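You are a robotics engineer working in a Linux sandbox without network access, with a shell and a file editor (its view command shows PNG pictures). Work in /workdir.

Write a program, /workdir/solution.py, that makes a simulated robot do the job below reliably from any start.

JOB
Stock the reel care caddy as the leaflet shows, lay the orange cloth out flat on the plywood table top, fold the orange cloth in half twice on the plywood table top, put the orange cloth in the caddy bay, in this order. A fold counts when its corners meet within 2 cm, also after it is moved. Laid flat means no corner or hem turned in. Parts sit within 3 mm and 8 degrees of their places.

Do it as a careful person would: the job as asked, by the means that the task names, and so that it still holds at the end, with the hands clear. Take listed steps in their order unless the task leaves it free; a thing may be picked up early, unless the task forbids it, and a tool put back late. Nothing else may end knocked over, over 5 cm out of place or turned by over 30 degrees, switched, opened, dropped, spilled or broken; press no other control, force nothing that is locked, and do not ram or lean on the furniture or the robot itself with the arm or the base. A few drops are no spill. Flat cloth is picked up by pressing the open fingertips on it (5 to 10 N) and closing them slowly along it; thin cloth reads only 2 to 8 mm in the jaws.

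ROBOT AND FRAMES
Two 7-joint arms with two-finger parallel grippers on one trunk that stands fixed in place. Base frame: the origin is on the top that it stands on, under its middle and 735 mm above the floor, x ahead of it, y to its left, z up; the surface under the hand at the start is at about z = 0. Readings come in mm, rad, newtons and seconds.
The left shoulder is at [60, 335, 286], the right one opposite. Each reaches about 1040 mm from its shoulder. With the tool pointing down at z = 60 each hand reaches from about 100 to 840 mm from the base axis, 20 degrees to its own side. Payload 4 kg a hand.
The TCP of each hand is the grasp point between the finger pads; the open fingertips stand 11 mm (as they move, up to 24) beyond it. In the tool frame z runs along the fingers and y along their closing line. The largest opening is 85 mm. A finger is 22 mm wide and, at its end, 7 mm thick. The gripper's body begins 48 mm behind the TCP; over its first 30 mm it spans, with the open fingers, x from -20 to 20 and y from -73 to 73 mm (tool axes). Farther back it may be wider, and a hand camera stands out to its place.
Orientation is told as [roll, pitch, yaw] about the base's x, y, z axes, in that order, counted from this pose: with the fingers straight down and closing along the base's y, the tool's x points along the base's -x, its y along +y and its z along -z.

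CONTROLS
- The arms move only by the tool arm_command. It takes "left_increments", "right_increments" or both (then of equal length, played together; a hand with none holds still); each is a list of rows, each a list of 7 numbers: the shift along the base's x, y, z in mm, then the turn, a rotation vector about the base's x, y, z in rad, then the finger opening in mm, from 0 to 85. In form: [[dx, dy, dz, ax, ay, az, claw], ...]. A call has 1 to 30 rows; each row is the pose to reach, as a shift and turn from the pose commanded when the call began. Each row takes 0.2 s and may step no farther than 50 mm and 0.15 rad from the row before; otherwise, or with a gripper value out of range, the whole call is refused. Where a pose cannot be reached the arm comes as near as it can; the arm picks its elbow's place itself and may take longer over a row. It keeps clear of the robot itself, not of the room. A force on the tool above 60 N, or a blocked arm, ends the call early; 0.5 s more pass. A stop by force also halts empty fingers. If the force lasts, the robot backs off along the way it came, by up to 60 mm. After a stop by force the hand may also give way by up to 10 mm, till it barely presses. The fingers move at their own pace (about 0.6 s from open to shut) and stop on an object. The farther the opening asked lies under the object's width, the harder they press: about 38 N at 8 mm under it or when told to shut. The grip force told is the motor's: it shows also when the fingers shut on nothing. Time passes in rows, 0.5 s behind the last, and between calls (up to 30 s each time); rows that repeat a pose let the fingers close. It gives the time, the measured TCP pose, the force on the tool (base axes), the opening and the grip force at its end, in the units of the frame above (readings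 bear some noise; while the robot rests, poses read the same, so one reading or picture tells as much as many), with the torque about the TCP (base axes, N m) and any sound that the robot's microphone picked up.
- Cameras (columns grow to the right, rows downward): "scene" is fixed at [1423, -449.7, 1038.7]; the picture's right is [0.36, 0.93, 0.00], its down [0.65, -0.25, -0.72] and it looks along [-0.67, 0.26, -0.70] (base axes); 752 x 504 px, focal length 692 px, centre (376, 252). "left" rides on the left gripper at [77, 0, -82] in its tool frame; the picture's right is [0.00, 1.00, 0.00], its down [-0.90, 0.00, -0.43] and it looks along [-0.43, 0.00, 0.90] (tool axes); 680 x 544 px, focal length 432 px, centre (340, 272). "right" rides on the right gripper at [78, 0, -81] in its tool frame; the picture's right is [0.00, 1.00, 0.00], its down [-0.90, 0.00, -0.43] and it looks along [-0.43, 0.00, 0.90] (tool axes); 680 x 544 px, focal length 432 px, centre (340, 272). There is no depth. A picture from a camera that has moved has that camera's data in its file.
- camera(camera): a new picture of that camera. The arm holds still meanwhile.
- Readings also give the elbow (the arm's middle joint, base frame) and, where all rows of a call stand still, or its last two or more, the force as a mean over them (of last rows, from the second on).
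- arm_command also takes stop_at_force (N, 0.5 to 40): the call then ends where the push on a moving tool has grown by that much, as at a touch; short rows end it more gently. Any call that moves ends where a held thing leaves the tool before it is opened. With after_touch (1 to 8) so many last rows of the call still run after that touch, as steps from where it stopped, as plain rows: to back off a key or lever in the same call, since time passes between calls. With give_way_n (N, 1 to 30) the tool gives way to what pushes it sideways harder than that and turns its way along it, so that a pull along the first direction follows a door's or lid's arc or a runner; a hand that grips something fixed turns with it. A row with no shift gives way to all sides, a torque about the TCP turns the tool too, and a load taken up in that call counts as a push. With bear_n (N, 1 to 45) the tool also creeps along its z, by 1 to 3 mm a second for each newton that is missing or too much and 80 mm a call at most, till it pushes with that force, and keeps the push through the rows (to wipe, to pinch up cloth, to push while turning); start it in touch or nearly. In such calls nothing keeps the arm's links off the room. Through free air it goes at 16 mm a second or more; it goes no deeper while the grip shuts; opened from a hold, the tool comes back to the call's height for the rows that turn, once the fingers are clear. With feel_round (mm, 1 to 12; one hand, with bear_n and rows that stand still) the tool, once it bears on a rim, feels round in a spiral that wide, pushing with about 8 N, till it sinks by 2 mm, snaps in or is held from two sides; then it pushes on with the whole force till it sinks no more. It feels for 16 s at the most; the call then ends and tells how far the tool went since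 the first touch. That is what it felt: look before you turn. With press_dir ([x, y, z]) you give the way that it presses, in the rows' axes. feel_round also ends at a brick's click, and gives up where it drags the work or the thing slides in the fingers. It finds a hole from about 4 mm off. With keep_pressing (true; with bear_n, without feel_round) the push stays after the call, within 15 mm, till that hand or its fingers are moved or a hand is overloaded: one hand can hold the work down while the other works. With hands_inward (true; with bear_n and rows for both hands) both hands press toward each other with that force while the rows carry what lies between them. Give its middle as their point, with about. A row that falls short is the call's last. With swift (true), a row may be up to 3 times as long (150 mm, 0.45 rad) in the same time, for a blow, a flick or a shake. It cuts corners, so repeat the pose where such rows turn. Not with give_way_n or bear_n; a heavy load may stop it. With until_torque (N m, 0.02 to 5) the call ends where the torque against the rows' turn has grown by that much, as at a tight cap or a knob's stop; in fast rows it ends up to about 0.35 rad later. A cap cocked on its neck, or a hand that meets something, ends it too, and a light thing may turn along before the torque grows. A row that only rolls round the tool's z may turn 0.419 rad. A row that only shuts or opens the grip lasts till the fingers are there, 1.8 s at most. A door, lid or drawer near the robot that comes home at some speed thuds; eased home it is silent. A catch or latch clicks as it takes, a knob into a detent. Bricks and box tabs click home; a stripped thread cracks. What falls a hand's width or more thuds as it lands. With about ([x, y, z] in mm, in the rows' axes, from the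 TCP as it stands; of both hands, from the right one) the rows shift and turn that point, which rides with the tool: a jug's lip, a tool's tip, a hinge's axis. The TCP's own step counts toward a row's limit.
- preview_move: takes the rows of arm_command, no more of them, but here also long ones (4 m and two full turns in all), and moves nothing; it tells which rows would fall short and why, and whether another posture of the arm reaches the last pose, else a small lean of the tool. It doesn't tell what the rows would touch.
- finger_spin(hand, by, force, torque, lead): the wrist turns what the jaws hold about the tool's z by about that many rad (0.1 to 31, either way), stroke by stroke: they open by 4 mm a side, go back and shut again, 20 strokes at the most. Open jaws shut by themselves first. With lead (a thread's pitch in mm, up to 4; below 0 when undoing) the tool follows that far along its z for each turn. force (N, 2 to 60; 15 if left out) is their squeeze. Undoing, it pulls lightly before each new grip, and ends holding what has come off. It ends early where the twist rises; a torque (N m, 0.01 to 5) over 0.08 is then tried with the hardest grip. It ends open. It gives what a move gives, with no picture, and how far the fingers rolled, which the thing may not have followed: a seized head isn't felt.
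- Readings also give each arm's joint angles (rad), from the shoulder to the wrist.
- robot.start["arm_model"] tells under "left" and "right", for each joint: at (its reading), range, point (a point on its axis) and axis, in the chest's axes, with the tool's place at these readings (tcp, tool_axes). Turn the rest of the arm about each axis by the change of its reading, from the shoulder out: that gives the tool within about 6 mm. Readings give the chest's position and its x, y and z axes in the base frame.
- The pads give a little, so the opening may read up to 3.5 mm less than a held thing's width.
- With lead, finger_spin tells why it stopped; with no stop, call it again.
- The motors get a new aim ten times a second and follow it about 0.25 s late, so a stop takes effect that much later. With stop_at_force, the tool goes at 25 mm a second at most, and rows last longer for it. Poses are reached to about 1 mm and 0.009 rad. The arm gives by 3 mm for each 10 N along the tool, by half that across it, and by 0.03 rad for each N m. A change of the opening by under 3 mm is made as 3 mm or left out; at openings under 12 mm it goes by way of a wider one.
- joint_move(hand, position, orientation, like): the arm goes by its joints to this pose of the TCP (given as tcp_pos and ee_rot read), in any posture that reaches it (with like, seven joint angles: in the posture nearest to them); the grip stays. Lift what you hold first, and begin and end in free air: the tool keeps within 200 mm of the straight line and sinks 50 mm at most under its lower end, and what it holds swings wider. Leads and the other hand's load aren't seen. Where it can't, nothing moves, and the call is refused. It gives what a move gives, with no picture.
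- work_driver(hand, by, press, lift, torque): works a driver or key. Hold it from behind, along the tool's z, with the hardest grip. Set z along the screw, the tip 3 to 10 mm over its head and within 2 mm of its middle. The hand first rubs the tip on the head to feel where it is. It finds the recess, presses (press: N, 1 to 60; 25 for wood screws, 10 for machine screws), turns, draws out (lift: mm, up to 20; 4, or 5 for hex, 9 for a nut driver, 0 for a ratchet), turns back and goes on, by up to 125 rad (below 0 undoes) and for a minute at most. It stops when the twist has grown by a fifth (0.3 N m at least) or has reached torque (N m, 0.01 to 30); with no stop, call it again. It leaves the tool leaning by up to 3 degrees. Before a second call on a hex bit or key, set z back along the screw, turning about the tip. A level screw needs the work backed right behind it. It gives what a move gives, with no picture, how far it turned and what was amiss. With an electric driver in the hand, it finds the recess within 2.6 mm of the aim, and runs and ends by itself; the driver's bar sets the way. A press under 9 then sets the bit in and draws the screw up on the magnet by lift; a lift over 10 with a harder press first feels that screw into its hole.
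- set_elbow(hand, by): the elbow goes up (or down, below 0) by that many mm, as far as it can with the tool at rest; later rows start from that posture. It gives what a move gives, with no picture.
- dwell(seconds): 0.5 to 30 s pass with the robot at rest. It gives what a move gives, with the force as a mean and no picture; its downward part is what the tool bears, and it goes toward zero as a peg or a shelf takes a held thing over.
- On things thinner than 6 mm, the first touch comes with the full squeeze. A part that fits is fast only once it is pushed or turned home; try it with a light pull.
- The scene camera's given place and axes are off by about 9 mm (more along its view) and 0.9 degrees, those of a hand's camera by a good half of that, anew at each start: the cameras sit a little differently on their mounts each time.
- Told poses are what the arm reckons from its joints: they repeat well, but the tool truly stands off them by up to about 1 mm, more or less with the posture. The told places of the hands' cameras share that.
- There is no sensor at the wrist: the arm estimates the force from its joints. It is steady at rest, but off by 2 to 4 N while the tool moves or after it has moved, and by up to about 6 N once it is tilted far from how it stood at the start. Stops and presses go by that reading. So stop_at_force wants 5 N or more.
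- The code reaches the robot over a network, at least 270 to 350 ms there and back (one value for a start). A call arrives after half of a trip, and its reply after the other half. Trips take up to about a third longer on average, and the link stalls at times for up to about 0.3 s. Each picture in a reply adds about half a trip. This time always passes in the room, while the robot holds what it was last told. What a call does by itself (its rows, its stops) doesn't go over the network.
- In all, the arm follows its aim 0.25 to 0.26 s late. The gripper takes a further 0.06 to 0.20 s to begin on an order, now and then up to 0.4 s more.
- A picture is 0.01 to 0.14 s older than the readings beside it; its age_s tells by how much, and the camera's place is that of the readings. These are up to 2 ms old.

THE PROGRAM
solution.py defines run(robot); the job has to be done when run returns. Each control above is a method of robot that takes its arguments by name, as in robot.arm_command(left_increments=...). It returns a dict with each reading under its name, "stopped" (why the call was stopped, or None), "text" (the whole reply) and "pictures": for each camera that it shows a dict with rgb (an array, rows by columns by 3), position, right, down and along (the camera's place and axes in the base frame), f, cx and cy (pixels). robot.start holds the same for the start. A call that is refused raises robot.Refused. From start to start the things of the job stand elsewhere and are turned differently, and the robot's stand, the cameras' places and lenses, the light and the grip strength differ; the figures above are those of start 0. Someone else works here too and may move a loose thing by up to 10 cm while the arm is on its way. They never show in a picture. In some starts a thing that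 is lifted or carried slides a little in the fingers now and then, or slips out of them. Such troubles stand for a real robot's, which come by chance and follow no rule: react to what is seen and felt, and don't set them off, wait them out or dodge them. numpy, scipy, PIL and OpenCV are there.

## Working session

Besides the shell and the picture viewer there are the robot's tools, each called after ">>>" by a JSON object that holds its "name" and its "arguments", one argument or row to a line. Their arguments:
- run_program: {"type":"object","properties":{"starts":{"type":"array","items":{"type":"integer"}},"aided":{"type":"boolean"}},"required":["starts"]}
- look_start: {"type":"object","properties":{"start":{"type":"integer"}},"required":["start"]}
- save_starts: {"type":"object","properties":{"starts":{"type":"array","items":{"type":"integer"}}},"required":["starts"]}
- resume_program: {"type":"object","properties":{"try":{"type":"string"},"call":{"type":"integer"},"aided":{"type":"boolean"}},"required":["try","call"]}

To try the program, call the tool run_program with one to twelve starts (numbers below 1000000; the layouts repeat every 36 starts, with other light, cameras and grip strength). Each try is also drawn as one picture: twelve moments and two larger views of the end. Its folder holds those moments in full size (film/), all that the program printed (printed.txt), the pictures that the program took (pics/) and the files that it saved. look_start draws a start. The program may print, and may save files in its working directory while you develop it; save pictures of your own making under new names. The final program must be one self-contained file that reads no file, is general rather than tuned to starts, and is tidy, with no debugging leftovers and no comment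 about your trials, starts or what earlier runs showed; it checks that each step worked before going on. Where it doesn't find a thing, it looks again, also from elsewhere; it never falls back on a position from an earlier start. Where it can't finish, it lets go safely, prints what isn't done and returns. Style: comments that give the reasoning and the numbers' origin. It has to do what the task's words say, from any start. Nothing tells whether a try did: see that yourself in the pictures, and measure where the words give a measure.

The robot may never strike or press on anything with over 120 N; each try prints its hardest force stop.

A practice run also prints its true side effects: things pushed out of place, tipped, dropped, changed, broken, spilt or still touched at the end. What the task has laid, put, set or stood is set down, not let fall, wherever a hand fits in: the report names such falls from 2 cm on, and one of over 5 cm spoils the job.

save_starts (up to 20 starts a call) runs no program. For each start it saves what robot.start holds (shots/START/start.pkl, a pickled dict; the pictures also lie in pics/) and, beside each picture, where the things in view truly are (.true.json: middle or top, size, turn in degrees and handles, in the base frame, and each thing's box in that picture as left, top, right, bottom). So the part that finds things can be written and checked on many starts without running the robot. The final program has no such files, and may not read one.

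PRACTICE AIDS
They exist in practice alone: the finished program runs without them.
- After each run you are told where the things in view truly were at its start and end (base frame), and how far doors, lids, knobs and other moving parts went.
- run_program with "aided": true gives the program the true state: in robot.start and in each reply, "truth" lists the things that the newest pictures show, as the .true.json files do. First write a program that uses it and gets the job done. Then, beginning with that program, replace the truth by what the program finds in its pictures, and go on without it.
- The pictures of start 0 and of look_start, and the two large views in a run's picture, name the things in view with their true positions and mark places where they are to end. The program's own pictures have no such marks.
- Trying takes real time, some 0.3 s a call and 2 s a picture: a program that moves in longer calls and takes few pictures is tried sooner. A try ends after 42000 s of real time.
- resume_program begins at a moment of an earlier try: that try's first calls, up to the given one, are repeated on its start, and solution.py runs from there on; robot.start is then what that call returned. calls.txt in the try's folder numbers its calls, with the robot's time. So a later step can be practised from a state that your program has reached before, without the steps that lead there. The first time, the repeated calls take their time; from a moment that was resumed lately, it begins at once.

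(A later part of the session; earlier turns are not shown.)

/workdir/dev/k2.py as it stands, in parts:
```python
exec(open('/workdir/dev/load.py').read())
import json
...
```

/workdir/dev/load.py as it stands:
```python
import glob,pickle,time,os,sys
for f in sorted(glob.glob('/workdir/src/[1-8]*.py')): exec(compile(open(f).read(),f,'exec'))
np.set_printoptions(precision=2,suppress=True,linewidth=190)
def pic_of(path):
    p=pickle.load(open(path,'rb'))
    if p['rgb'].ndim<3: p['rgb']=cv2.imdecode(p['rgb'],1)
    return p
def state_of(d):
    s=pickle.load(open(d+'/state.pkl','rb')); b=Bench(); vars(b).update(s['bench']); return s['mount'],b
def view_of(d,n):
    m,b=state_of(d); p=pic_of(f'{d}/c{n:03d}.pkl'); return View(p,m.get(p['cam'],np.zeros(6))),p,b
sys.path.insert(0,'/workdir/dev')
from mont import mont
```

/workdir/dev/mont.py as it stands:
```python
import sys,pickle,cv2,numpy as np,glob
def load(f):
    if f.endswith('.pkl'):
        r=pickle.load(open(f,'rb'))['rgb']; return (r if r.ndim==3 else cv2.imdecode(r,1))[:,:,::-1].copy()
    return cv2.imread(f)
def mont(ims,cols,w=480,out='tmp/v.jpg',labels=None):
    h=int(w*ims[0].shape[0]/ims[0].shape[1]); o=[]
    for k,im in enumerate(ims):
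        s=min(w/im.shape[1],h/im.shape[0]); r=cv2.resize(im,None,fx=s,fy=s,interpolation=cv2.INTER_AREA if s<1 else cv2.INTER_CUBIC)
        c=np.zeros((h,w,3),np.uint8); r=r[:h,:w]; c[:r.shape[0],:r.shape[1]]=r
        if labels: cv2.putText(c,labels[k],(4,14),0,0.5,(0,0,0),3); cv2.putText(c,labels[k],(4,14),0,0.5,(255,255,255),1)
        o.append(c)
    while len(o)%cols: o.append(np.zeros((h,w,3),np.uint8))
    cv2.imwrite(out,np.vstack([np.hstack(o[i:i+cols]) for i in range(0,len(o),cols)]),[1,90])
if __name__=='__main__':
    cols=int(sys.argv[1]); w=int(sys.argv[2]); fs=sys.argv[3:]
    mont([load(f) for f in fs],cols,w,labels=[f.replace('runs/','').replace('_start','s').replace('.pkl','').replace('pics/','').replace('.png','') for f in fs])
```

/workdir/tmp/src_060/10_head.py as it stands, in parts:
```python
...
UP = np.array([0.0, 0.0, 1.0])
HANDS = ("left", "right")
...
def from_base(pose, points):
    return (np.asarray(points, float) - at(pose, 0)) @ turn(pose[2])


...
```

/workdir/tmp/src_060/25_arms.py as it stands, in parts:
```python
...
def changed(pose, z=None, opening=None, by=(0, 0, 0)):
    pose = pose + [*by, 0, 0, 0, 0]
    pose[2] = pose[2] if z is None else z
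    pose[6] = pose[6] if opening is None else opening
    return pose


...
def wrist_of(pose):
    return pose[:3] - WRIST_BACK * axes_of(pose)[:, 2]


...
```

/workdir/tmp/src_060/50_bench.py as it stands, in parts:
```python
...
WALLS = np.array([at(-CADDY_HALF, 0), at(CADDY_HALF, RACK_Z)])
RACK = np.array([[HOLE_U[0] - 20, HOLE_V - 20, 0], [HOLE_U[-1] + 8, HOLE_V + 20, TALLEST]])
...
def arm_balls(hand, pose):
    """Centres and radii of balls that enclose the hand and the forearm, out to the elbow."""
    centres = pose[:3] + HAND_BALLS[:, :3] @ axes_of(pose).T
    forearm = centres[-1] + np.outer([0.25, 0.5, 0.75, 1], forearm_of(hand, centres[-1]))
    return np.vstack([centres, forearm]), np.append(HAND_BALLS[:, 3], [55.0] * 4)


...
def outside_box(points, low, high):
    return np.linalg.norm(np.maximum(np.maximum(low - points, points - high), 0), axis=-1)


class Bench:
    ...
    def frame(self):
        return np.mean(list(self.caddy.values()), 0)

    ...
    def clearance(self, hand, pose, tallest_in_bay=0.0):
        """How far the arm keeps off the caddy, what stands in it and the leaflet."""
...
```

```bash
cd /workdir; cat > tmp/q2.py <<'E'
import sys,glob,pickle,numpy as np
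for d in sys.argv[1:]:
    for f in sorted(glob.glob(d+'/c*.pkl')):
        p=pickle.load(open(f,'rb'))
        print(f[-8:],[(t['centre'],t['yaw']) for t in p['truth'] or [] if t['name']=='reel care caddy'])
E
python3 tmp/q2.py runs/060_start2 | tail -32 | head -22; python3 tmp/q2.py runs/058_start2 | tail -30; grep -B62 '#231 ' runs/060_start2/log.txt | cut -c1-260 | grep -v '^EV'
```

```text
c118.pkl [([445.0, -2.0, 14.0], 0.0)]
c126.pkl [([445.0, -2.0, 14.0], 0.0)]
c128.pkl [([445.0, -2.0, 14.0], 0.0)]
c131.pkl [([445.0, -2.0, 14.0], 0.0)]
c134.pkl [([445.0, -2.0, 14.0], 0.0)]
c138.pkl [([445.0, -2.0, 14.0], 0.0)]
c144.pkl [([445.0, -2.0, 14.0], 0.0)]
c146.pkl []
c156.pkl []
c187.pkl []
c206.pkl []
c225.pkl []
c245.pkl []
c247.pkl [([440.0, 9.0, 14.0], -2.0)]
c249.pkl [([440.0, 9.0, 14.0], -2.0)]
c251.pkl []
c253.pkl []
c255.pkl []
c257.pkl [([440.0, 9.0, 14.0], -2.0)]
c259.pkl [([440.0, 9.0, 14.0], -2.0)]
c261.pkl [([440.0, 9.0, 14.0], -2.0)]
c269.pkl []
c295.pkl []
c309.pkl []
c314.pkl []
c319.pkl []
c338.pkl []
c344.pkl []
c346.pkl [([428.0, -5.0, 14.0], 0.0)]
c348.pkl [([428.0, -5.0, 14.0], 0.0)]
c350.pkl []
c352.pkl []
c354.pkl []
c356.pkl [([428.0, -5.0, 14.0], 0.0)]
c358.pkl [([428.0, -5.0, 14.0], 0.0)]
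c360.pkl [([428.0, -5.0, 14.0], 0.0)]
c367.pkl []
c374.pkl []
c387.pkl [([428.0, -5.0, 14.0], 0.0)]
c394.pkl [([428.0, -5.0, 14.0], 0.0)]
c402.pkl []
c404.pkl []
c413.pkl [([428.0, -5.0, 14.0], 0.0)]
c420.pkl [([428.0, -5.0, 14.0], 0.0)]
c427.pkl [([428.0, -5.0, 14.0], 0.0)]
c438.pkl [([428.0, -5.0, 14.0], 0.0)]
c440.pkl [([428.0, -5.0, 14.0], 0.0)]
c442.pkl [([428.0, -5.0, 14.0], 0.0)]
c444.pkl [([428.0, -5.0, 14.0], 0.0)]
c452.pkl [([428.0, -5.0, 14.0], 0.0)]
c468.pkl []
c470.pkl []
NOTE spread -1.48 [(array([657.,  66.]), 10), (array([839.,  26.]), -22)] Lane(middle=array([930., -70.,   0.]), heading=np.float64(-1.5707963267948966), trail=array([-1., -0.,  0.])) over -1.0
  #188 462s/2169r   | l [657.   66.3 142.9] F[-1  0  1] w39.7 g0 q3,5,6,7 [-0.3  0.3  1.4  1.1] ez515 | r [834.5  20.3 144.5] F[-1  0  1] w40.3 g0 q3,5,6,7 [ 0.1 -0.5  1.   0.9] ez446
  #189 464s/2173r   | l [657.2  66.   44.9] F[-1  0  1] w39.7 g0 q3,5,6,7 [-0.3  0.3  1.2  1. ] ez480 | r [834.   20.1  47.2] F[-1 -1  1] w40.3 g0 q3,5,6,7 [ 0.  -0.5  0.8  1. ] ez401
  #190 465s/2181r   | l [657.6  65.1  27.6] F[0 0 0] w39.7 g0 q3,5,6,7 [-0.3  0.3  1.1  1. ] ez472 | r [835.4  20.5  30.2] F[-3 -1  0] w40.3 g0 q3,5,6,7 [ 0.  -0.5  0.8  1. ] ez388
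  #191 469s/2216r  {'bear_n': 8, 'press_dir': [0, 0, -1]} | l [677.9  63.2  26.2] F[-2  0  8] w3.6 g12 q3,5,6,7 [-0.3  0.3  1.2  1.1] ez452 | r [823.   29.7  26.8] F[ 0 -3  7] w2.7 g7 q3,5,6,7 [-0.  -0.5  0.7  1. ] ez402
  #192 471s/2228r   | l [677.   63.7  33.1] F[-1  1  0] w3.6 g10 q3,5,6,7 [-0.3  0.3  1.2  1.1] ez456 | r [819.1  30.8  29. ] F[-1  0  0] w2.7 g7 q3,5,6,7 [-0.  -0.5  0.7  1. ] ez405
NOTE pinch True [3.6, 2.7] [[657.16, 65.57, 22.92, -1.61, 0.0, 0.0, 40.0], [834.53, 20.24, 25.27, 0.97, 0.35, 0.5, 40.0]]
  #193 473s/2247r  {'stop_at_force': 6} | l [668.   63.7  50.5] F[ 1 -1  1] w3.6 g10 q3,5,6,7 [-0.4  0.3  1.1  1.1] ez481 | r [825.1  30.5  44. ] F[-4  0  1] w2.7 g7 q3,5,6,7 [ 0.1 -0.5  0.7  0.9] ez418 STOP: stopped in row 2 (right hand): the force on the too
NOTE stretch 156 (200.0,)
  #194 478s/2299r   | l [658.4  -8.6 361.4] F[-2  1  1] w3.6 g10 q3,5,6,7 [-0.5  0.2  1.4  1. ] ez589 | r [811.6 -42.8 360.4] F[-3  0  0] w2.7 g6 q3,5,6,7 [ 0.2 -0.4  1.   0.8] ez582
  #195 480s/2315r  {'stop_at_force': 6} | l [657.2  -6.4 362.6] F[1 2 0] w3.6 g10 q3,5,6,7 [-0.5  0.2  1.4  1. ] ez589 | r [813.2 -41.3 360.2] F[-5  0  1] w2.7 g7 q3,5,6,7 [ 0.2 -0.4  1.   0.8] ez583 STOP: stopped in row 1 (right hand): the force on the tool c
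NOTE stretch 155 (403.0,)
  #196 485s/2360r   | l [ 624.  -341.5  341.9] F[-3  1  1] w3.1 g10 q3,5,6,7 [-0.3  0.4  0.7  0.6] ez546 | r [ 784.9 -381.5  347. ] F[0 0 0] w2.7 g6 q3,5,6,7 [ 0.2 -0.2  1.4  1. ] ez580
  #197 487s/2372r dwell {'seconds': 0.5}
  #198 491s/2402r   | l [ 679.4 -148.5  167.4] F[0 1 1] w3.1 g10 q3,5,6,7 [-0.1  0.6  1.1  0.7] ez492 | r [ 837.8 -199.6  170.5] F[-1 -1  0] w2.7 g7 q3,5,6,7 [ 0.  -0.5  1.1  1.1] ez485
  #199 494s/2419r   | l [708.5 -46.   66.9] F[-1  2  2] w3.1 g9 q3,5,6,7 [0.1 0.7 1.2 0.7] ez406 | r [866.7 -95.1  67.7] F[-2 -2  1] w2.7 g7 q3,5,6,7 [-0.2 -0.7  0.9  1.2] ez388
  #200 495s/2430r   | l [718.6  -9.5  39.4] F[-2  0  1] w3.1 g10 q3,5,6,7 [0.1 0.7 1.3 0.7] ez370 | r [874.7 -58.8  38.4] F[-3 -1 -2] w2.7 g7 q3,5,6,7 [-0.3 -0.8  0.8  1.4] ez348
  #201 496s/2438r   | l [722.1   3.4  34.8] F[-2  0  2] w3.1 g10 q3,5,6,7 [0.2 0.7 1.2 0.6] ez377 | r [878.7 -44.   34.3] F[-3 -2  0] w2.7 g7 q3,5,6,7 [-0.4 -0.8  0.8  1.4] ez334
NOTE landing [[722.1, 3.4, 34.8, -1.69, 0.6, 0.58, 0.0], [878.7, -44.0, 34.3, 0.88, 0.47, 0.87, 0.0]]
  #202 498s/2446r   | l [722.    3.1  28.9] F[-2  0  5] w3.1 g9 q3,5,6,7 [0.2 0.7 1.2 0.6] ez374 | r [878.1 -43.5  26. ] F[-2 -2  2] w2.7 g6 q3,5,6,7 [-0.4 -0.8  0.8  1.4] ez328
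  #203 502s/2469r  {'bear_n': 5, 'press_dir': [0, 0, -1]} | l [704.2   9.5  35. ] F[-1  1  5] w48.1 g0 q3,5,6,7 [0.2 0.8 1.2 0.5] ez400 | r [897.1 -56.3  25.1] F[-4 -1  2] w48.1 g0 q3,5,6,7 [-0.3 -0.8  0.9  1.4] ez297
  #204 504s/2477r   | l [704.2   9.7 134.2] F[-3  0  1] w48.1 g0 q3,5,6,7 [0.1 0.7 1.3 0.7] ez458 | r [896.8 -56.  123.7] F[-2 -1 -1] w48.1 g0 q3,5,6,7 [-0.3 -0.7  0.9  1.3] ez374
NOTE laid False False
  #205 510s/2488r   | l [500.  399.8 450.1] F[-3  0  0] w85.3 g0 q3,5,6,7 [ 0.3 -0.1  1.8  0.1] ez681 | r [ 672.2 -172.7  457.1] F[-1  0  0] w85.3 g0 q3,5,6,7 [ 0.3 -0.2  1.6  0.1] ez637
  #206 picture right
NOTE spread -1.65 [(array([707.,  19.]), 3), (array([ 653., -197.]), -35)] Lane(middle=array([650., -30.,   0.]), heading=np.float64(-1.5707963267948966), trail=array([ 1.,  0., -0.])) over -1.0
  #207 516s/2499r   | l [710.1  18.3 144. ] F[-2  1  1] w40.3 g0 q3,5,6,7 [ 0.2 -0.1  1.4 -0.2] ez480 | r [ 655.2 -199.4  143. ] F[-1  2  0] w40.3 g0 q3,5,6,7 [ 0.5 -0.3  1.1 -0.9] ez561
  #208 517s/2504r   | l [711.1  18.2  46.1] F[-1 -1  0] w40.3 g0 q3,5,6,7 [ 0.2 -0.1  1.1 -0.2] ez451 | r [ 654.5 -199.2   46.8] F[0 1 1] w40.3 g0 q3,5,6,7 [ 0.5 -0.4  0.9 -0.9] ez522
  #209 519s/2511r   | l [710.6  19.2  29. ] F[-2  0 -1] w40.3 g0 q3,5,6,7 [ 0.2 -0.1  1.1 -0.2] ez444 | r [ 656.1 -199.4   29.3] F[-1  1  3] w40.7 g0 q3,5,6,7 [ 0.5 -0.4  0.9 -0.9] ez514
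  #210 523s/2538r  {'bear_n': 8, 'press_dir': [0, 0, -1]} | l [709.   -0.1  27. ] F[-1  4  8] w4.0 g31 q3,5,6,7 [ 0.2 -0.1  1.1 -0.2] ez435 | r [ 669.3 -188.6   27.5] F[-3 -1  8] w4.0 g4 q3,5,6,7 [ 0.5 -0.4  0.9 -0.9] ez504
  #211 524s/2554r   | l [706.6  -1.1  33.2] F[-2  1  1] w4.0 g31 q3,5,6,7 [ 0.2 -0.1  1.1 -0.2] ez439 | r [ 668.1 -188.3   34.4] F[-1  1  0] w2.7 g31 q3,5,6,7 [ 0.5 -0.4  0.9 -0.9] ez507
NOTE pinch True [4.0, 2.7] [[710.57, 18.53, 24.1, -0.19, 0.12, -0.02, 40.0], [655.06, -199.26, 24.1, -0.86, 0.08, -0.09, 40.0]]
  #212 529s/2588r   | l [702.7   7.3 363.1] F[-3  0  2] w4.0 g31 q3,5,6,7 [ 0.1 -0.1  1.4 -0.2] ez588 | r [ 655.2 -183.2  361.6] F[-1  0  0] w2.7 g31 q3,5,6,7 [ 0.5 -0.3  1.7 -1. ] ez596
  #213 530s/2602r  {'stop_at_force': 6} | l [703.3  12.9 362.5] F[-4 -1  0] w4.0 g31 q3,5,6,7 [ 0.1 -0.1  1.4 -0.2] ez589 | r [ 653.7 -191.6  361.6] F[1 3 1] w2.7 g30 q3,5,6,7 [ 0.5 -0.3  1.7 -1. ] ez596 STOP: stopped in row 1 (right hand): the force on the to
  #214 532s/2616r  {'stop_at_force': 6} | l [703.   13.1 362.8] F[-2 -4  0] w4.0 g31 q3,5,6,7 [ 0.1 -0.1  1.4 -0.2] ez590 | r [ 652.1 -193.6  361.7] F[0 4 0] w2.7 g31 q3,5,6,7 [ 0.5 -0.3  1.7 -1. ] ez598 STOP: stopped in row 1 (left hand): the force on the too
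NOTE stretch 196 (403.0,)
  #215 537s/2661r   | l [1003.6   77.4  338.7] F[-4 -1  2] w4.0 g31 q3,5,6,7 [ 0.1 -0.2  0.2 -0.1] ez479 | r [1003.1 -139.7  338.1] F[-3  1  1] w2.7 g31 q3,5,6,7 [ 0.3 -0.5  0.4 -0.6] ez489
  #216 538s/2673r dwell {'seconds': 0.5}
  #217 542s/2710r   | l [818.1  73.3 171. ] F[-2  1  1] w4.0 g31 q3,5,6,7 [ 0.1 -0.2  1.  -0.3] ez495 | r [ 817.5 -136.6  170.4] F[0 0 0] w2.7 g31 q3,5,6,7 [ 0.4 -0.4  1.1 -0.7] ez498
  #218 545s/2737r   | l [704.7  69.7  68.4] F[0 2 1] w4.0 g31 q3,5,6,7 [ 0.1 -0.2  1.3 -0.3] ez447 | r [ 703.9 -126.6   69.1] F[0 1 0] w2.7 g30 q3,5,6,7 [ 0.3 -0.4  1.4 -0.8] ez447
  #219 547s/2754r   | l [661.8  67.2  43.7] F[0 1 0] w4.0 g31 q3,5,6,7 [ 0.1 -0.2  1.4 -0.3] ez445 | r [ 664.6 -125.5   42.2] F[0 1 1] w2.7 g30 q3,5,6,7 [ 0.3 -0.3  1.3 -0.8] ez459
  #220 548s/2767r   | l [646.1  68.8  37.8] F[-1  2  1] w4.0 g31 q3,5,6,7 [ 0.1 -0.2  1.3 -0.3] ez455 | r [ 648.7 -124.9   38.4] F[0 0 0] w2.7 g31 q3,5,6,7 [ 0.3 -0.3  1.3 -0.8] ez472
NOTE landing [[646.1, 68.8, 37.8, 0.0, -0.13, 0.0, 0.0], [648.7, -124.9, 38.4, -0.65, -0.13, -0.0, 0.0]]
  #221 549s/2779r   | l [646.5  68.6  30. ] F[-1  1  2] w4.0 g31 q3,5,6,7 [ 0.1 -0.2  1.3 -0.3] ez451 | r [ 648.5 -124.5   31.1] F[-1  1  3] w2.7 g30 q3,5,6,7 [ 0.3 -0.3  1.3 -0.8] ez468
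  #222 553s/2824r  {'bear_n': 5, 'press_dir': [0, 0, -1]} | l [646.3  91.6  23.9] F[-2 -2  5] w48.7 g1 q3,5,6,7 [ 0.1 -0.2  1.3 -0.3] ez459 | r [ 637.6 -138.9   26.6] F[1 3 5] w48.7 g1 q3,5,6,7 [ 0.3 -0.3  1.2 -0.8] ez481
  #223 556s/2846r   | l [645.9  92.7 121.6] F[-2  1  0] w48.1 g0 q3,5,6,7 [ 0.1 -0.1  1.5 -0.3] ez498 | r [ 636.9 -140.   124.9] F[ 0  1 -1] w48.3 g0 q3,5,6,7 [ 0.3 -0.3  1.4 -0.8] ez522
NOTE laid False False
  #224 560s/2858r   | l [499.8 400.1 449.7] F[-2  1  1] w85.3 g0 q3,5,6,7 [ 0.2 -0.1  1.8  0.1] ez682 | r [663.1 -82.6 454.4] F[-2 -2  0] w85.3 g0 q3,5,6,7 [ 0.2 -0.1  1.5  0.1] ez641
  #225 picture right
NOTE spread -2.0 [(array([855.,  71.]), 6), (array([ 827., -176.]), -4)] Lane(middle=array([950., -70.,   0.]), heading=np.float64(-1.5707963267948966), trail=array([-1., -0.,  0.])) over -1.0
  #226 566s/2878r   | l [851.2  70.7 145.5] F[-2  2  0] w40.3 g0 q3,5,6,7 [ 0.2 -0.   1.  -0.4] ez457 | r [ 826.  -176.3  144.8] F[0 0 2] w40.3 g0 q3,5,6,7 [ 0.3 -0.2  1.1 -0.4] ez483
  #227 568s/2884r   | l [851.7  71.6  47.2] F[-1  1  2] w40.3 g0 q3,5,6,7 [ 0.2 -0.   0.8 -0.4] ez420 | r [ 826.5 -176.    47.1] F[-1  0  0] w40.3 g0 q3,5,6,7 [ 0.3 -0.2  0.9 -0.4] ez445
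  #228 570s/2888r   | l [850.8  70.6  30.5] F[-1  2  1] w40.3 g0 q3,5,6,7 [ 0.2 -0.   0.8 -0.4] ez411 | r [ 825.9 -176.1   30.9] F[-1 -1  0] w40.3 g0 q3,5,6,7 [ 0.3 -0.2  0.8 -0.4] ez440
  #229 574s/2912r  {'bear_n': 8, 'press_dir': [0, 0, -1]} | l [853.5  51.7  27.6] F[0 3 6] w4.0 g6 q3,5,6,7 [ 0.2 -0.   0.8 -0.4] ez398 | r [ 831.5 -156.9   26.2] F[-1 -2  8] w3.1 g12 q3,5,6,7 [ 0.3 -0.2  0.9 -0.4] ez427
  #230 575s/2922r   | l [850.8  50.3  30.8] F[-1 -1  1] w2.7 g3 q3,5,6,7 [ 0.2 -0.   0.8 -0.4] ez400 | r [ 829.5 -157.1   30.2] F[0 0 0] w2.7 g10 q3,5,6,7 [ 0.3 -0.2  0.9 -0.4] ez428
NOTE pinch True [2.7, 2.7] [[851.06, 71.11, 25.52, -0.0, 0.49, -0.0, 40.0], [826.11, -176.11, 25.41, -0.18, 0.36, -0.06, 40.0]]
  #231 582s/2976r   | l [580.6  36.  362.7] F[-1  2  1] w2.7 g3 q3,5,6,7 [ 0.1 -0.1  1.7 -0.6] ez604 | r [ 579.8 -174.2  363.1] F[1 2 0] w2.3 g10 q3,5,6,7 [ 0.2 -0.1  1.7 -0.3] ez637
```

```bash
cd /workdir; cat > tmp/q3.py <<'E'
import sys,re,ast
exec(open('/workdir/dev/load.py').read())
for d in sys.argv[1:]:
    m,b=state_of(d); n=0
    for l in open(d+'/log.txt'):
        k=re.match(r'  #(\d+)',l)
        if k: n=int(k.group(1))
        if l.startswith('NOTE landing') or l.startswith('NOTE pinch'):
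            ps=ast.literal_eval(l[l.index('[['):])
            if len(ps)<2: continue
            out=[]
            for h,p in zip(HANDS,ps):
                p=np.array(p); c,r=arm_balls(h,changed(p,by=-12*UP*('landing' in l))); loc=from_base(b.frame(),c)
                w=outside_box(loc,*WALLS)-r; k2=outside_box(loc,*RACK)-r
                out.append('%s cl %.0f wall %.0f(b%d) rack %.0f(b%d) wz %.0f'%(h[0],b.clearance(h,p),w.min(),w.argmin(),k2.min(),k2.argmin(),wrist_of(p)[2]))
            print(d[5:],n,l[5:12],out)
E
python3 tmp/q3.py runs/060_start2 runs/058_start2 runs/060_start3 runs/060_start8; sed -n '/#146 picture/,/#187 picture/p' runs/060_start2/log.txt | cut -c1-250 | grep -v ^EV
```

```text
060_start2 154 pinch F ['l cl 26 wall 128(b3) rack 114(b7) wz 279', 'r cl 162 wall 162(b3) rack 200(b3) wz 315']
060_start2 161 pinch T ['l cl 33 wall 151(b3) rack 144(b3) wz 315', 'r cl 173 wall 173(b2) rack 222(b2) wz 279']
060_start2 177 landing ['l cl -29 wall -25(b1) rack -29(b3) wz 234', 'r cl -14 wall -26(b2) rack 119(b6) wz 231']
060_start2 192 pinch T ['l cl 23 wall 29(b1) rack 23(b1) wz 333', 'r cl 168 wall 178(b2) rack 197(b2) wz 279']
060_start2 201 landing ['l cl 44 wall 34(b5) rack 106(b1) wz 243', 'r cl 202 wall 196(b8) rack 266(b2) wz 205']
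060_start2 211 pinch T ['l cl 32 wall 94(b1) rack 89(b3) wz 332', 'r cl 72 wall 72(b3) rack 232(b3) wz 332']
060_start2 220 landing ['l cl 37 wall 48(b0) rack 38(b3) wz 345', 'r cl 52 wall 44(b1) rack 176(b3) wz 346']
060_start2 230 pinch T ['l cl 19 wall 179(b3) rack 165(b8) wz 299', 'r cl 171 wall 171(b3) rack 283(b7) wz 315']
060_start2 240 landing ['l cl 6 wall 171(b9) rack 125(b10) wz 243', 'r cl 217 wall 207(b9) rack 283(b9) wz 266']
060_start2 274 pinch T ['l cl 18 wall 116(b1) rack 124(b1) wz 300', 'r cl 162 wall 162(b2) rack 306(b4) wz 326']
058_start2 150 pinch F ['l cl 25 wall 126(b3) rack 112(b7) wz 279', 'r cl 161 wall 161(b3) rack 204(b2) wz 315']
058_start2 157 pinch T ['l cl 17 wall 153(b1) rack 164(b3) wz 299', 'r cl 184 wall 184(b2) rack 241(b2) wz 299']
058_start2 167 landing ['l cl -27 wall -28(b1) rack -27(b3) wz 230', 'r cl -9 wall -21(b2) rack 119(b6) wz 232']
058_start2 182 pinch T ['l cl 21 wall 41(b2) rack 36(b2) wz 333', 'r cl 175 wall 181(b3) rack 206(b2) wz 278']
058_start2 193 landing ['l cl 7 wall 164(b9) rack 119(b10) wz 238', 'r cl 198 wall 187(b9) rack 238(b9) wz 255']
058_start2 203 pinch T ['l cl 18 wall 49(b2) rack 100(b6) wz 279', 'r cl 240 wall 240(b7) rack 351(b2) wz 256']
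058_start2 211 landing ['l cl 24 wall 34(b0) rack 42(b3) wz 325', 'r cl 40 wall 38(b0) rack 188(b3) wz 326']
058_start2 221 pinch T ['l cl 14 wall 207(b8) rack 169(b9) wz 279', 'r cl 176 wall 176(b3) rack 259(b8) wz 315']
058_start2 230 landing ['l cl 4 wall 164(b9) rack 120(b10) wz 238', 'r cl 198 wall 188(b9) rack 269(b9) wz 252']
058_start2 249 pinch T ['l cl 37 wall 83(b2) rack 98(b2) wz 332', 'r cl 127 wall 127(b2) rack 293(b2) wz 333']
058_start2 261 landing ['l cl 30 wall 49(b0) rack 44(b3) wz 344', 'r cl 54 wall 51(b0) rack 163(b2) wz 340']
058_start2 276 pinch T ['l cl 8 wall 29(b0) rack 8(b3) wz 333', 'r cl 44 wall 44(b2) rack 194(b2) wz 333']
058_start2 285 landing ['l cl 28 wall 49(b0) rack 46(b3) wz 343', 'r cl 53 wall 51(b0) rack 177(b2) wz 339']
058_start2 300 pinch T ['l cl 22 wall 45(b0) rack 22(b3) wz 333', 'r cl 53 wall 53(b2) rack 190(b2) wz 333']
058_start2 306 landing ['l cl 26 wall 206(b3) rack 191(b8) wz 333', 'r cl 228 wall 223(b3) rack 327(b3) wz 351']
058_start2 324 pinch T ['l cl 42 wall 42(b0) rack 43(b3) wz 333', 'r cl 59 wall 59(b2) rack 254(b2) wz 333']
058_start2 333 landing ['l cl 28 wall 49(b0) rack 45(b3) wz 342', 'r cl 54 wall 51(b0) rack 178(b2) wz 340']
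058_start2 379 pinch T ['l cl 14 wall 126(b1) rack 132(b1) wz 299', 'r cl 121 wall 121(b2) rack 239(b4) wz 332']
060_start3 151 pinch T ['l cl 22 wall 157(b3) rack 150(b3) wz 315', 'r cl 183 wall 187(b3) rack 224(b2) wz 256']
060_start3 160 landing ['l cl 42 wall 50(b0) rack 36(b3) wz 348', 'r cl 49 wall 39(b2) rack 179(b2) wz 351']
060_start3 170 pinch T ['l cl 20 wall 30(b1) rack 20(b1) wz 333', 'r cl 195 wall 195(b3) rack 242(b2) wz 280']
060_start3 181 landing ['l cl 5 wall 157(b5) rack 127(b9) wz 251', 'r cl 189 wall 178(b9) rack 260(b9) wz 253']
060_start3 209 pinch T ['l cl 34 wall 34(b1) rack 82(b2) wz 299', 'r cl 196 wall 196(b9) rack 215(b9) wz 255']
060_start3 250 pinch T ['l cl 25 wall 57(b2) rack 131(b2) wz 326', 'r cl 210 wall 210(b2) rack 387(b2) wz 332']
060_start3 258 landing ['l cl 37 wall 47(b0) rack 39(b3) wz 347', 'r cl 53 wall 51(b0) rack 191(b2) wz 347']
060_start3 268 pinch T ['l cl 34 wall 119(b3) rack 106(b3) wz 326', 'r cl 140 wall 140(b3) rack 259(b2) wz 332']
060_start3 277 landing ['l cl 6 wall 194(b9) rack 146(b10) wz 266', 'r cl 237 wall 229(b8) rack 304(b9) wz 290']
060_start3 287 pinch T ['l cl 21 wall 158(b3) rack 154(b3) wz 315', 'r cl 178 wall 178(b3) rack 278(b2) wz 326']
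060_start3 300 landing ['l cl 39 wall 48(b1) rack 34(b3) wz 349', 'r cl 53 wall 49(b2) rack 179(b2) wz 348']
060_start3 310 pinch T ['l cl 32 wall 123(b3) rack 112(b3) wz 326', 'r cl 137 wall 137(b3) rack 261(b3) wz 332']
060_start3 319 landing ['l cl 5 wall 191(b9) rack 143(b10) wz 264', 'r cl 235 wall 227(b8) rack 296(b9) wz 290']
060_start3 329 pinch T ['l cl 15 wall 142(b3) rack 121(b8) wz 280', 'r cl 103 wall 103(b1) rack 169(b3) wz 325']
060_start3 339 landing ['l cl 31 wall 49(b0) rack 27(b3) wz 348', 'r cl 61 wall 59(b0) rack 214(b2) wz 348']
060_start8 147 pinch T ['l cl 28 wall 161(b3) rack 155(b3) wz 315', 'r cl 179 wall 179(b2) rack 203(b2) wz 255']
060_start8 157 landing ['l cl 44 wall 52(b0) rack 39(b3) wz 349', 'r cl 43 wall 33(b2) rack 171(b4) wz 349']
060_start8 167 pinch T ['l cl 18 wall 29(b0) rack 18(b3) wz 333', 'r cl 32 wall 32(b2) rack 207(b2) wz 333']
060_start8 177 landing ['l cl 31 wall 50(b0) rack 45(b3) wz 345', 'r cl 58 wall 56(b0) rack 196(b2) wz 339']
060_start8 204 pinch T ['l cl 14 wall 138(b1) rack 143(b1) wz 315', 'r cl 148 wall 148(b2) rack 285(b4) wz 315']
060_start8 238 pinch F ['l cl 13 wall 183(b7) rack 163(b10) wz 278', 'r cl 285 wall 285(b7) rack 415(b11) wz 280']
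060_start8 245 pinch T ['l cl 15 wall 161(b8) rack 140(b9) wz 255', 'r cl 280 wall 280(b8) rack 426(b8) wz 256']
060_start8 255 landing ['l cl 5 wall 175(b9) rack 131(b10) wz 252', 'r cl 189 wall 178(b9) rack 253(b9) wz 253']
060_start8 265 pinch T ['l cl 27 wall 120(b3) rack 134(b7) wz 279', 'r cl 175 wall 175(b3) rack 291(b3) wz 326']
060_start8 274 landing ['l cl 41 wall 49(b2) rack 35(b3) wz 348', 'r cl 56 wall 54(b0) rack 185(b2) wz 347']
060_start8 284 pinch T ['l cl 24 wall 138(b3) rack 129(b3) wz 326', 'r cl 30 wall 30(b0) rack 179(b2) wz 333']
060_start8 292 landing ['l cl 29 wall 47(b2) rack 38(b2) wz 343', 'r cl 63 wall 55(b2) rack 216(b2) wz 340']
060_start8 302 pinch T ['l cl 15 wall 27(b2) rack 15(b2) wz 333', 'r cl 169 wall 169(b2) rack 222(b2) wz 299']
060_start8 312 landing ['l cl 5 wall 178(b9) rack 132(b9) wz 254', 'r cl 209 wall 199(b9) rack 275(b9) wz 267']
060_start8 324 pinch T ['l cl 4 wall 33(b2) rack 101(b6) wz 255', 'r cl 246 wall 246(b3) rack 370(b2) wz 279']
060_start8 332 landing ['l cl 24 wall 35(b0) rack 41(b3) wz 324', 'r cl 43 wall 40(b0) rack 196(b3) wz 326']
  #146 picture right
NOTE spread 0.23 [(array([799.,  68.]), -49), (array([820., -45.]), -1)] Lane(middle=array([650., -30.,   0.]), heading=np.float64(-1.5707963267948966), trail=array([ 1.,  0., -0.])) over -0.6
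  #147 342s/1145r   | l [793.8  72.2 145.3] F[-2  1  2] w39.9 g0 q3,5,6,7 [-0.3 -0.1  0.5  0.5] ez536 | r [819.4 -44.8 145.4] F[-1 -1  1] w39.7 g0 q3,5,6,7 [-0.2  0.3  1.  -0.3] ez467
  #148 343s/1156r   | l [793.1  72.2  46.6] F[-3  1  2] w39.9 g0 q3,5,6,7 [-0.3 -0.   0.4  0.5] ez487 | r [818.2 -45.3  47.4] F[-1  0  1] w39.7 g0 q3,5,6,7 [-0.1  0.3  1.  -0.3] ez415
  #149 345s/1174r   | l [793.5  72.5  30.4] F[-2  1  2] w39.9 g0 q3,5,6,7 [-0.3 -0.   0.3  0.5] ez477 | r [819.1 -44.7  31.2] F[-1  0  2] w39.7 g0 q3,5,6,7 [-0.1  0.3  0.9 -0.3] ez413
  #150 349s/1219r  {'bear_n': 8, 'press_dir': [0, 0, -1]} | l [789.4  63.9  27.5] F[-3  2  8] w0.0 g25 q3,5,6,7 [-0.3 -0.   0.3  0.5] ez478 | r [818.7 -26.7  30.9] F[ 0 -3  8] w6.3 g22 q3,5,6,7 [-0.1  0.3  0.9 -0.3] ez405
  #151 351s/1244r   | l [785.3  62.5  31.8] F[-3  2  0] w0.0 g25 q3,5,6,7 [-0.3 -0.   0.3  0.5] ez482 | r [815.7 -25.5  34.8] F[-2 -1  1] w5.2 g30 q3,5,6,7 [-0.1  0.3  0.9 -0.4] ez408
  #152 352s/1263r   | l [786.3  62.1  27. ] F[-1 -1  6] w0.0 g25 q3,5,6,7 [-0.3 -0.   0.3  0.5] ez477 | r [816.6 -24.8  32.1] F[-4 -2  8] w5.2 g31 q3,5,6,7 [-0.1  0.3  0.9 -0.4] ez406
  #153 356s/1319r  {'bear_n': 5, 'press_dir': [0, 0, -1]} | l [793.6  71.8  24.8] F[-3  0  6] w48.1 g1 q3,5,6,7 [-0.3 -0.   0.3  0.5] ez473 | r [819.9 -48.4  24.5] F[-3  0  4] w48.1 g0 q3,5,6,7 [-0.1  0.3  0.9 -0.3] ez410
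  #154 358s/1335r   | l [793.5  73.  122.2] F[-2  0  1] w47.7 g0 q3,5,6,7 [-0.3 -0.   0.5  0.5] ez527 | r [820.  -48.4 121.3] F[-2 -1  1] w48.1 g0 q3,5,6,7 [-0.1  0.2  1.  -0.3] ez455
NOTE pinch False [47.7, 48.1] [[793.34, 72.25, 25.27, -0.66, 0.48, -0.38, 40.0], [818.93, -45.13, 25.41, 0.17, 0.36, 0.06, 40.0]]
NOTE laid False False
  #155 363s/1348r   | l [699.8  76.2 451.5] F[0 0 1] w85.3 g0 q3,5,6,7 [-0.1  0.   1.4 -0. ] ez629 | r [ 408.7 -605.1  449.5] F[0 2 2] w84.8 g0 q3,5,6,7 [ 0.1 -0.   1.8  0. ] ez683
  #156 picture left
NOTE spread -0.11 [(array([799.,  74.]), -51), (array([830., -32.]), 51)] Lane(middle=array([650., -30.,   0.]), heading=np.float64(-1.5707963267948966), trail=array([ 1.,  0., -0.])) over -0.4
  #157 379s/1396r   | l [797.9  74.3 146.1] F[-2  2  2] w39.7 g0 q3,5,6,7 [-0.1  0.   1.   0.3] ez492 | r [828.  -38.6 146. ] F[-3 -1  0] w39.7 g0 q3,5,6,7 [-0.5 -0.1  1.   1. ] ez430
  #158 381s/1407r   | l [797.6  75.5  46.1] F[-1  2  1] w39.7 g0 q3,5,6,7 [-0.1  0.   0.8  0.3] ez453 | r [827.5 -37.9  46.6] F[ 0 -1  0] w39.7 g0 q3,5,6,7 [-0.5 -0.1  1.   1.1] ez372
  #159 383s/1433r   | l [799.   73.6  30.9] F[-1  0  2] w39.7 g0 q3,5,6,7 [-0.1  0.   0.8  0.3] ez445 | r [827.1 -38.8  31.4] F[-1 -1  3] w39.7 g0 q3,5,6,7 [-0.5 -0.1  1.   1.1] ez364
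  #160 387s/1483r  {'bear_n': 8, 'press_dir': [0, 0, -1]} | l [794.3  63.9  27.5] F[-2  2  8] w2.7 g11 q3,5,6,7 [-0.1  0.   0.8  0.3] ez448 | r [818.9 -34.6  27.8] F[ 0 -2  8] w11.1 g31 q3,5,6,7 [-0.5 -0.1  0.9  1.1] ez376
  #161 388s/1501r   | l [790.8  62.8  31.6] F[-2  2  2] w2.3 g10 q3,5,6,7 [-0.1  0.   0.8  0.3] ez451 | r [815.4 -34.3  32.5] F[-1 -2  0] w10.7 g31 q3,5,6,7 [-0.5 -0.1  0.9  1.1] ez379
NOTE pinch True [2.3, 10.7] [[798.11, 74.53, 25.41, -0.61, 0.3, -0.21, 40.0], [827.15, -38.34, 25.27, 1.18, 0.23, 0.57, 40.0]]
  #162 391s/1547r  {'stop_at_force': 6} | l [788.4 113.3  65.5] F[2 0 1] w2.3 g11 q3,5,6,7 [-0.1  0.1  1.1  0.3] ez443 | r [835.4 -68.4  64.7] F[-2  2 -1] w10.5 g30 q3,5,6,7 [-0.2  0.2  0.9  0.8] ez437
NOTE stretch 190 (200.0,)
  #163 395s/1599r   | l [782.6 112.2 362.5] F[-3  1  1] w2.3 g10 q3,5,6,7 [-0.1  0.1  1.2  0.3] ez584 | r [829.2 -70.1 359. ] F[-2  0  1] w10.1 g30 q3,5,6,7 [-0.2  0.2  1.   0.8] ez575
  #164 397s/1617r  {'stop_at_force': 6} | l [781.7 115.3 362. ] F[0 0 2] w2.3 g11 q3,5,6,7 [-0.1  0.1  1.2  0.3] ez584 | r [829.6 -70.8 359.4] F[-3  1  0] w10.1 g30 q3,5,6,7 [-0.2  0.2  1.   0.8] ez575 STOP: stopped in row 1 (left hand): the force on
  #165 398s/1636r  {'stop_at_force': 6} | l [779.8 117.5 362.1] F[-1 -1  1] w2.3 g10 q3,5,6,7 [-0.1  0.1  1.2  0.3] ez585 | r [829.4 -72.5 359.9] F[-3  2  0] w10.1 g30 q3,5,6,7 [-0.2  0.2  1.   0.8] ez576 STOP: stopped in row 1 (left hand): the force
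  #166 400s/1655r  {'stop_at_force': 6} | l [779.7 118.4 362. ] F[-3 -2  1] w2.3 g10 q3,5,6,7 [-0.1  0.1  1.2  0.3] ez586 | r [829.8 -71.9 360.7] F[-3  2  1] w10.1 g30 q3,5,6,7 [-0.2  0.2  1.   0.8] ez576 STOP: stopped in row 1 (left hand): the force
  #167 401s/1675r  {'stop_at_force': 6} | l [779.4 120.  361.9] F[-1 -1  1] w2.3 g11 q3,5,6,7 [-0.1  0.1  1.3  0.3] ez584 | r [829.2 -71.5 360.1] F[-2  2  0] w10.1 g30 q3,5,6,7 [-0.2  0.2  1.   0.8] ez576 STOP: stopped in row 1 (right hand): the forc
  #168 403s/1699r  {'stop_at_force': 6} | l [779.3 120.6 362.6] F[-2  0  0] w2.3 g10 q3,5,6,7 [-0.1  0.1  1.3  0.3] ez584 | r [829.2 -70.8 360.5] F[-2  3  0] w10.1 g29 q3,5,6,7 [-0.2  0.2  1.   0.8] ez575 STOP: stopped in row 1 (left hand): the force
  #169 404s/1718r  {'stop_at_force': 6} | l [779.8 121.2 362.1] F[-1 -1  2] w2.3 g10 q3,5,6,7 [-0.1  0.1  1.2  0.3] ez585 | r [829.1 -70.  359.5] F[-2  2  0] w10.1 g29 q3,5,6,7 [-0.2  0.2  0.9  0.8] ez576 STOP: stopped in row 1 (left hand): the force
  #170 406s/1741r  {'stop_at_force': 6} | l [779.7 121.6 361.7] F[-1 -3  1] w2.3 g10 q3,5,6,7 [-0.1  0.1  1.3  0.3] ez584 | r [828.7 -70.  359.9] F[-2  1  1] w10.1 g30 q3,5,6,7 [-0.2  0.2  0.9  0.8] ez578 STOP: stopped in row 1 (left hand): the force
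  #171 407s/1764r  {'stop_at_force': 6} | l [778.9 122.3 363.2] F[-1 -2  2] w2.3 g11 q3,5,6,7 [-0.1  0.1  1.3  0.3] ez584 | r [829.1 -69.3 359.9] F[-2  3  0] w10.1 g30 q3,5,6,7 [-0.2  0.2  1.   0.8] ez576 STOP: stopped in row 1 (left hand): the force
NOTE stretch 194 (403.0,)
  #172 411s/1814r   | l [1000.    69.1  336. ] F[-2  0  1] w2.3 g10 q3,5,6,7 [-0.1  0.2  0.2  0.5] ez480 | r [1000.6 -127.4  338.9] F[-2  1 -1] w10.1 g28 q3,5,6,7 [-0.1  0.2  0.4  0.6] ez489
  #173 412s/1829r dwell {'seconds': 0.5}
  #174 416s/1864r   | l [815.5  64.5 170.5] F[-1  2  1] w2.3 g10 q3,5,6,7 [-0.1  0.1  1.   0.5] ez499 | r [ 816.3 -123.8  170.8] F[-2  0  1] w10.1 g30 q3,5,6,7 [-0.1  0.1  1.1  0.6] ez500
  #175 422s/1917r   | l [688.7  60.1  64.4] F[-3 -1  2] w2.3 g10 q3,5,6,7 [ 0.3 -0.9 -0.4  1.2] ez538 | r [ 690.  -120.4   63.4] F[-2  0  1] w10.1 g29 q3,5,6,7 [ 0.7  0.1 -0.3  0.1] ez509
  #176 423s/1937r   | l [650.1  61.   37.1] F[-2  0  1] w2.3 g10 q3,5,6,7 [ 0.1 -0.9 -0.6  1.1] ez530 | r [ 649.3 -120.8   37.5] F[-2  0  2] w10.1 g29 q3,5,6,7 [ 0.7  0.  -0.5  0.1] ez492
  #177 424s/1956r   | l [635.3  60.   33.7] F[ 1 -1  2] w2.3 g10 q3,5,6,7 [ 0.1 -0.8 -0.6  1.1] ez532 | r [ 635.2 -120.8   33. ] F[-1  0  1] w10.1 g28 q3,5,6,7 [ 0.7 -0.  -0.5  0.1] ez487
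NOTE landing [[635.3, 60.0, 33.7, -0.9, 0.87, -0.0, 0.0], [635.2, -120.8, 33.0, 0.89, 0.88, -0.0, 0.0]]
  #178 426s/1977r   | l [634.4  59.5  29.7] F[-5 -2 10] w2.3 g10 q3,5,6,7 [ 0.1 -0.8 -0.6  1.1] ez529 | r [ 635.6 -120.3   32. ] F[-3 -1 13] w9.7 g28 q3,5,6,7 [ 0.7 -0.  -0.5  0.1] ez491
  #179 430s/2048r  {'bear_n': 5, 'press_dir': [0, 0, -1]} | l [641.2  69.2  39.2] F[-4  0  4] w48.3 g0 q3,5,6,7 [ 0.1 -0.8 -0.6  1.1] ez537 | r [ 642.9 -129.4   35.2] F[-2  1  4] w48.3 g0 q3,5,6,7 [ 0.7  0.  -0.5  0.1] ez492
  #180 432s/2080r   | l [642.2  69.5 137.4] F[-1  0  0] w48.7 g0 q3,5,6,7 [ 0.3 -1.1 -0.4  1.4] ez603 | r [ 642.4 -130.9  133.1] F[-3  0 -1] w48.3 g0 q3,5,6,7 [ 0.8  0.1 -0.3  0.1] ez579
NOTE laid False False
  #181 435s/2090r   | l [642.4  69.8 450. ] F[-1  0  2] w48.7 g0 q3,5,6,7 [-0.2 -2.3 -0.8  3. ] ez688 | r [ 641.6 -130.8  450.4] F[-3  0  0] w48.3 g0 q3,5,6,7 [0.8 0.2 0.6 0.3] ez692
  #182 445s/2120r joint_move  | l [499.7 399.8 449.6] F[-2  1  1] w48.7 g0 q3,5,6,7 [ 0.  -0.   1.8  0. ] ez682
  #183 450s/2135r joint_move  | r [ 410.3 -604.7  450.4] F[0 1 1] w48.3 g0 q3,5,6,7 [ 0.8 -0.3  1.9  0.2] ez673
  #184 451s/2139r joint_move  | r [ 410.3 -604.8  450.1] F[0 1 1] w48.3 g0 q3,5,6,7 [ 0.8 -0.3  1.9  0.2] ez673
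  #185 452s/2142r set_elbow {'by': 13.414878517073845} | r [ 410.3 -604.8  450.2] F[0 1 1] w48.3 g0 q3,5,6,7 [ 0.8 -0.3  1.9  0.2] ez673
  #186 456s/2152r   | l [500.1 399.8 450.6] F[1 0 0] w85.3 g0 q3,5,6,7 [ 0.  -0.   1.8  0. ] ez681 | r [663.1 -83.2 454.5] F[-2  0  0] w85.3 g0 q3,5,6,7 [ 0.4 -0.3  1.5  0.1] ez639
  #187 picture right
```

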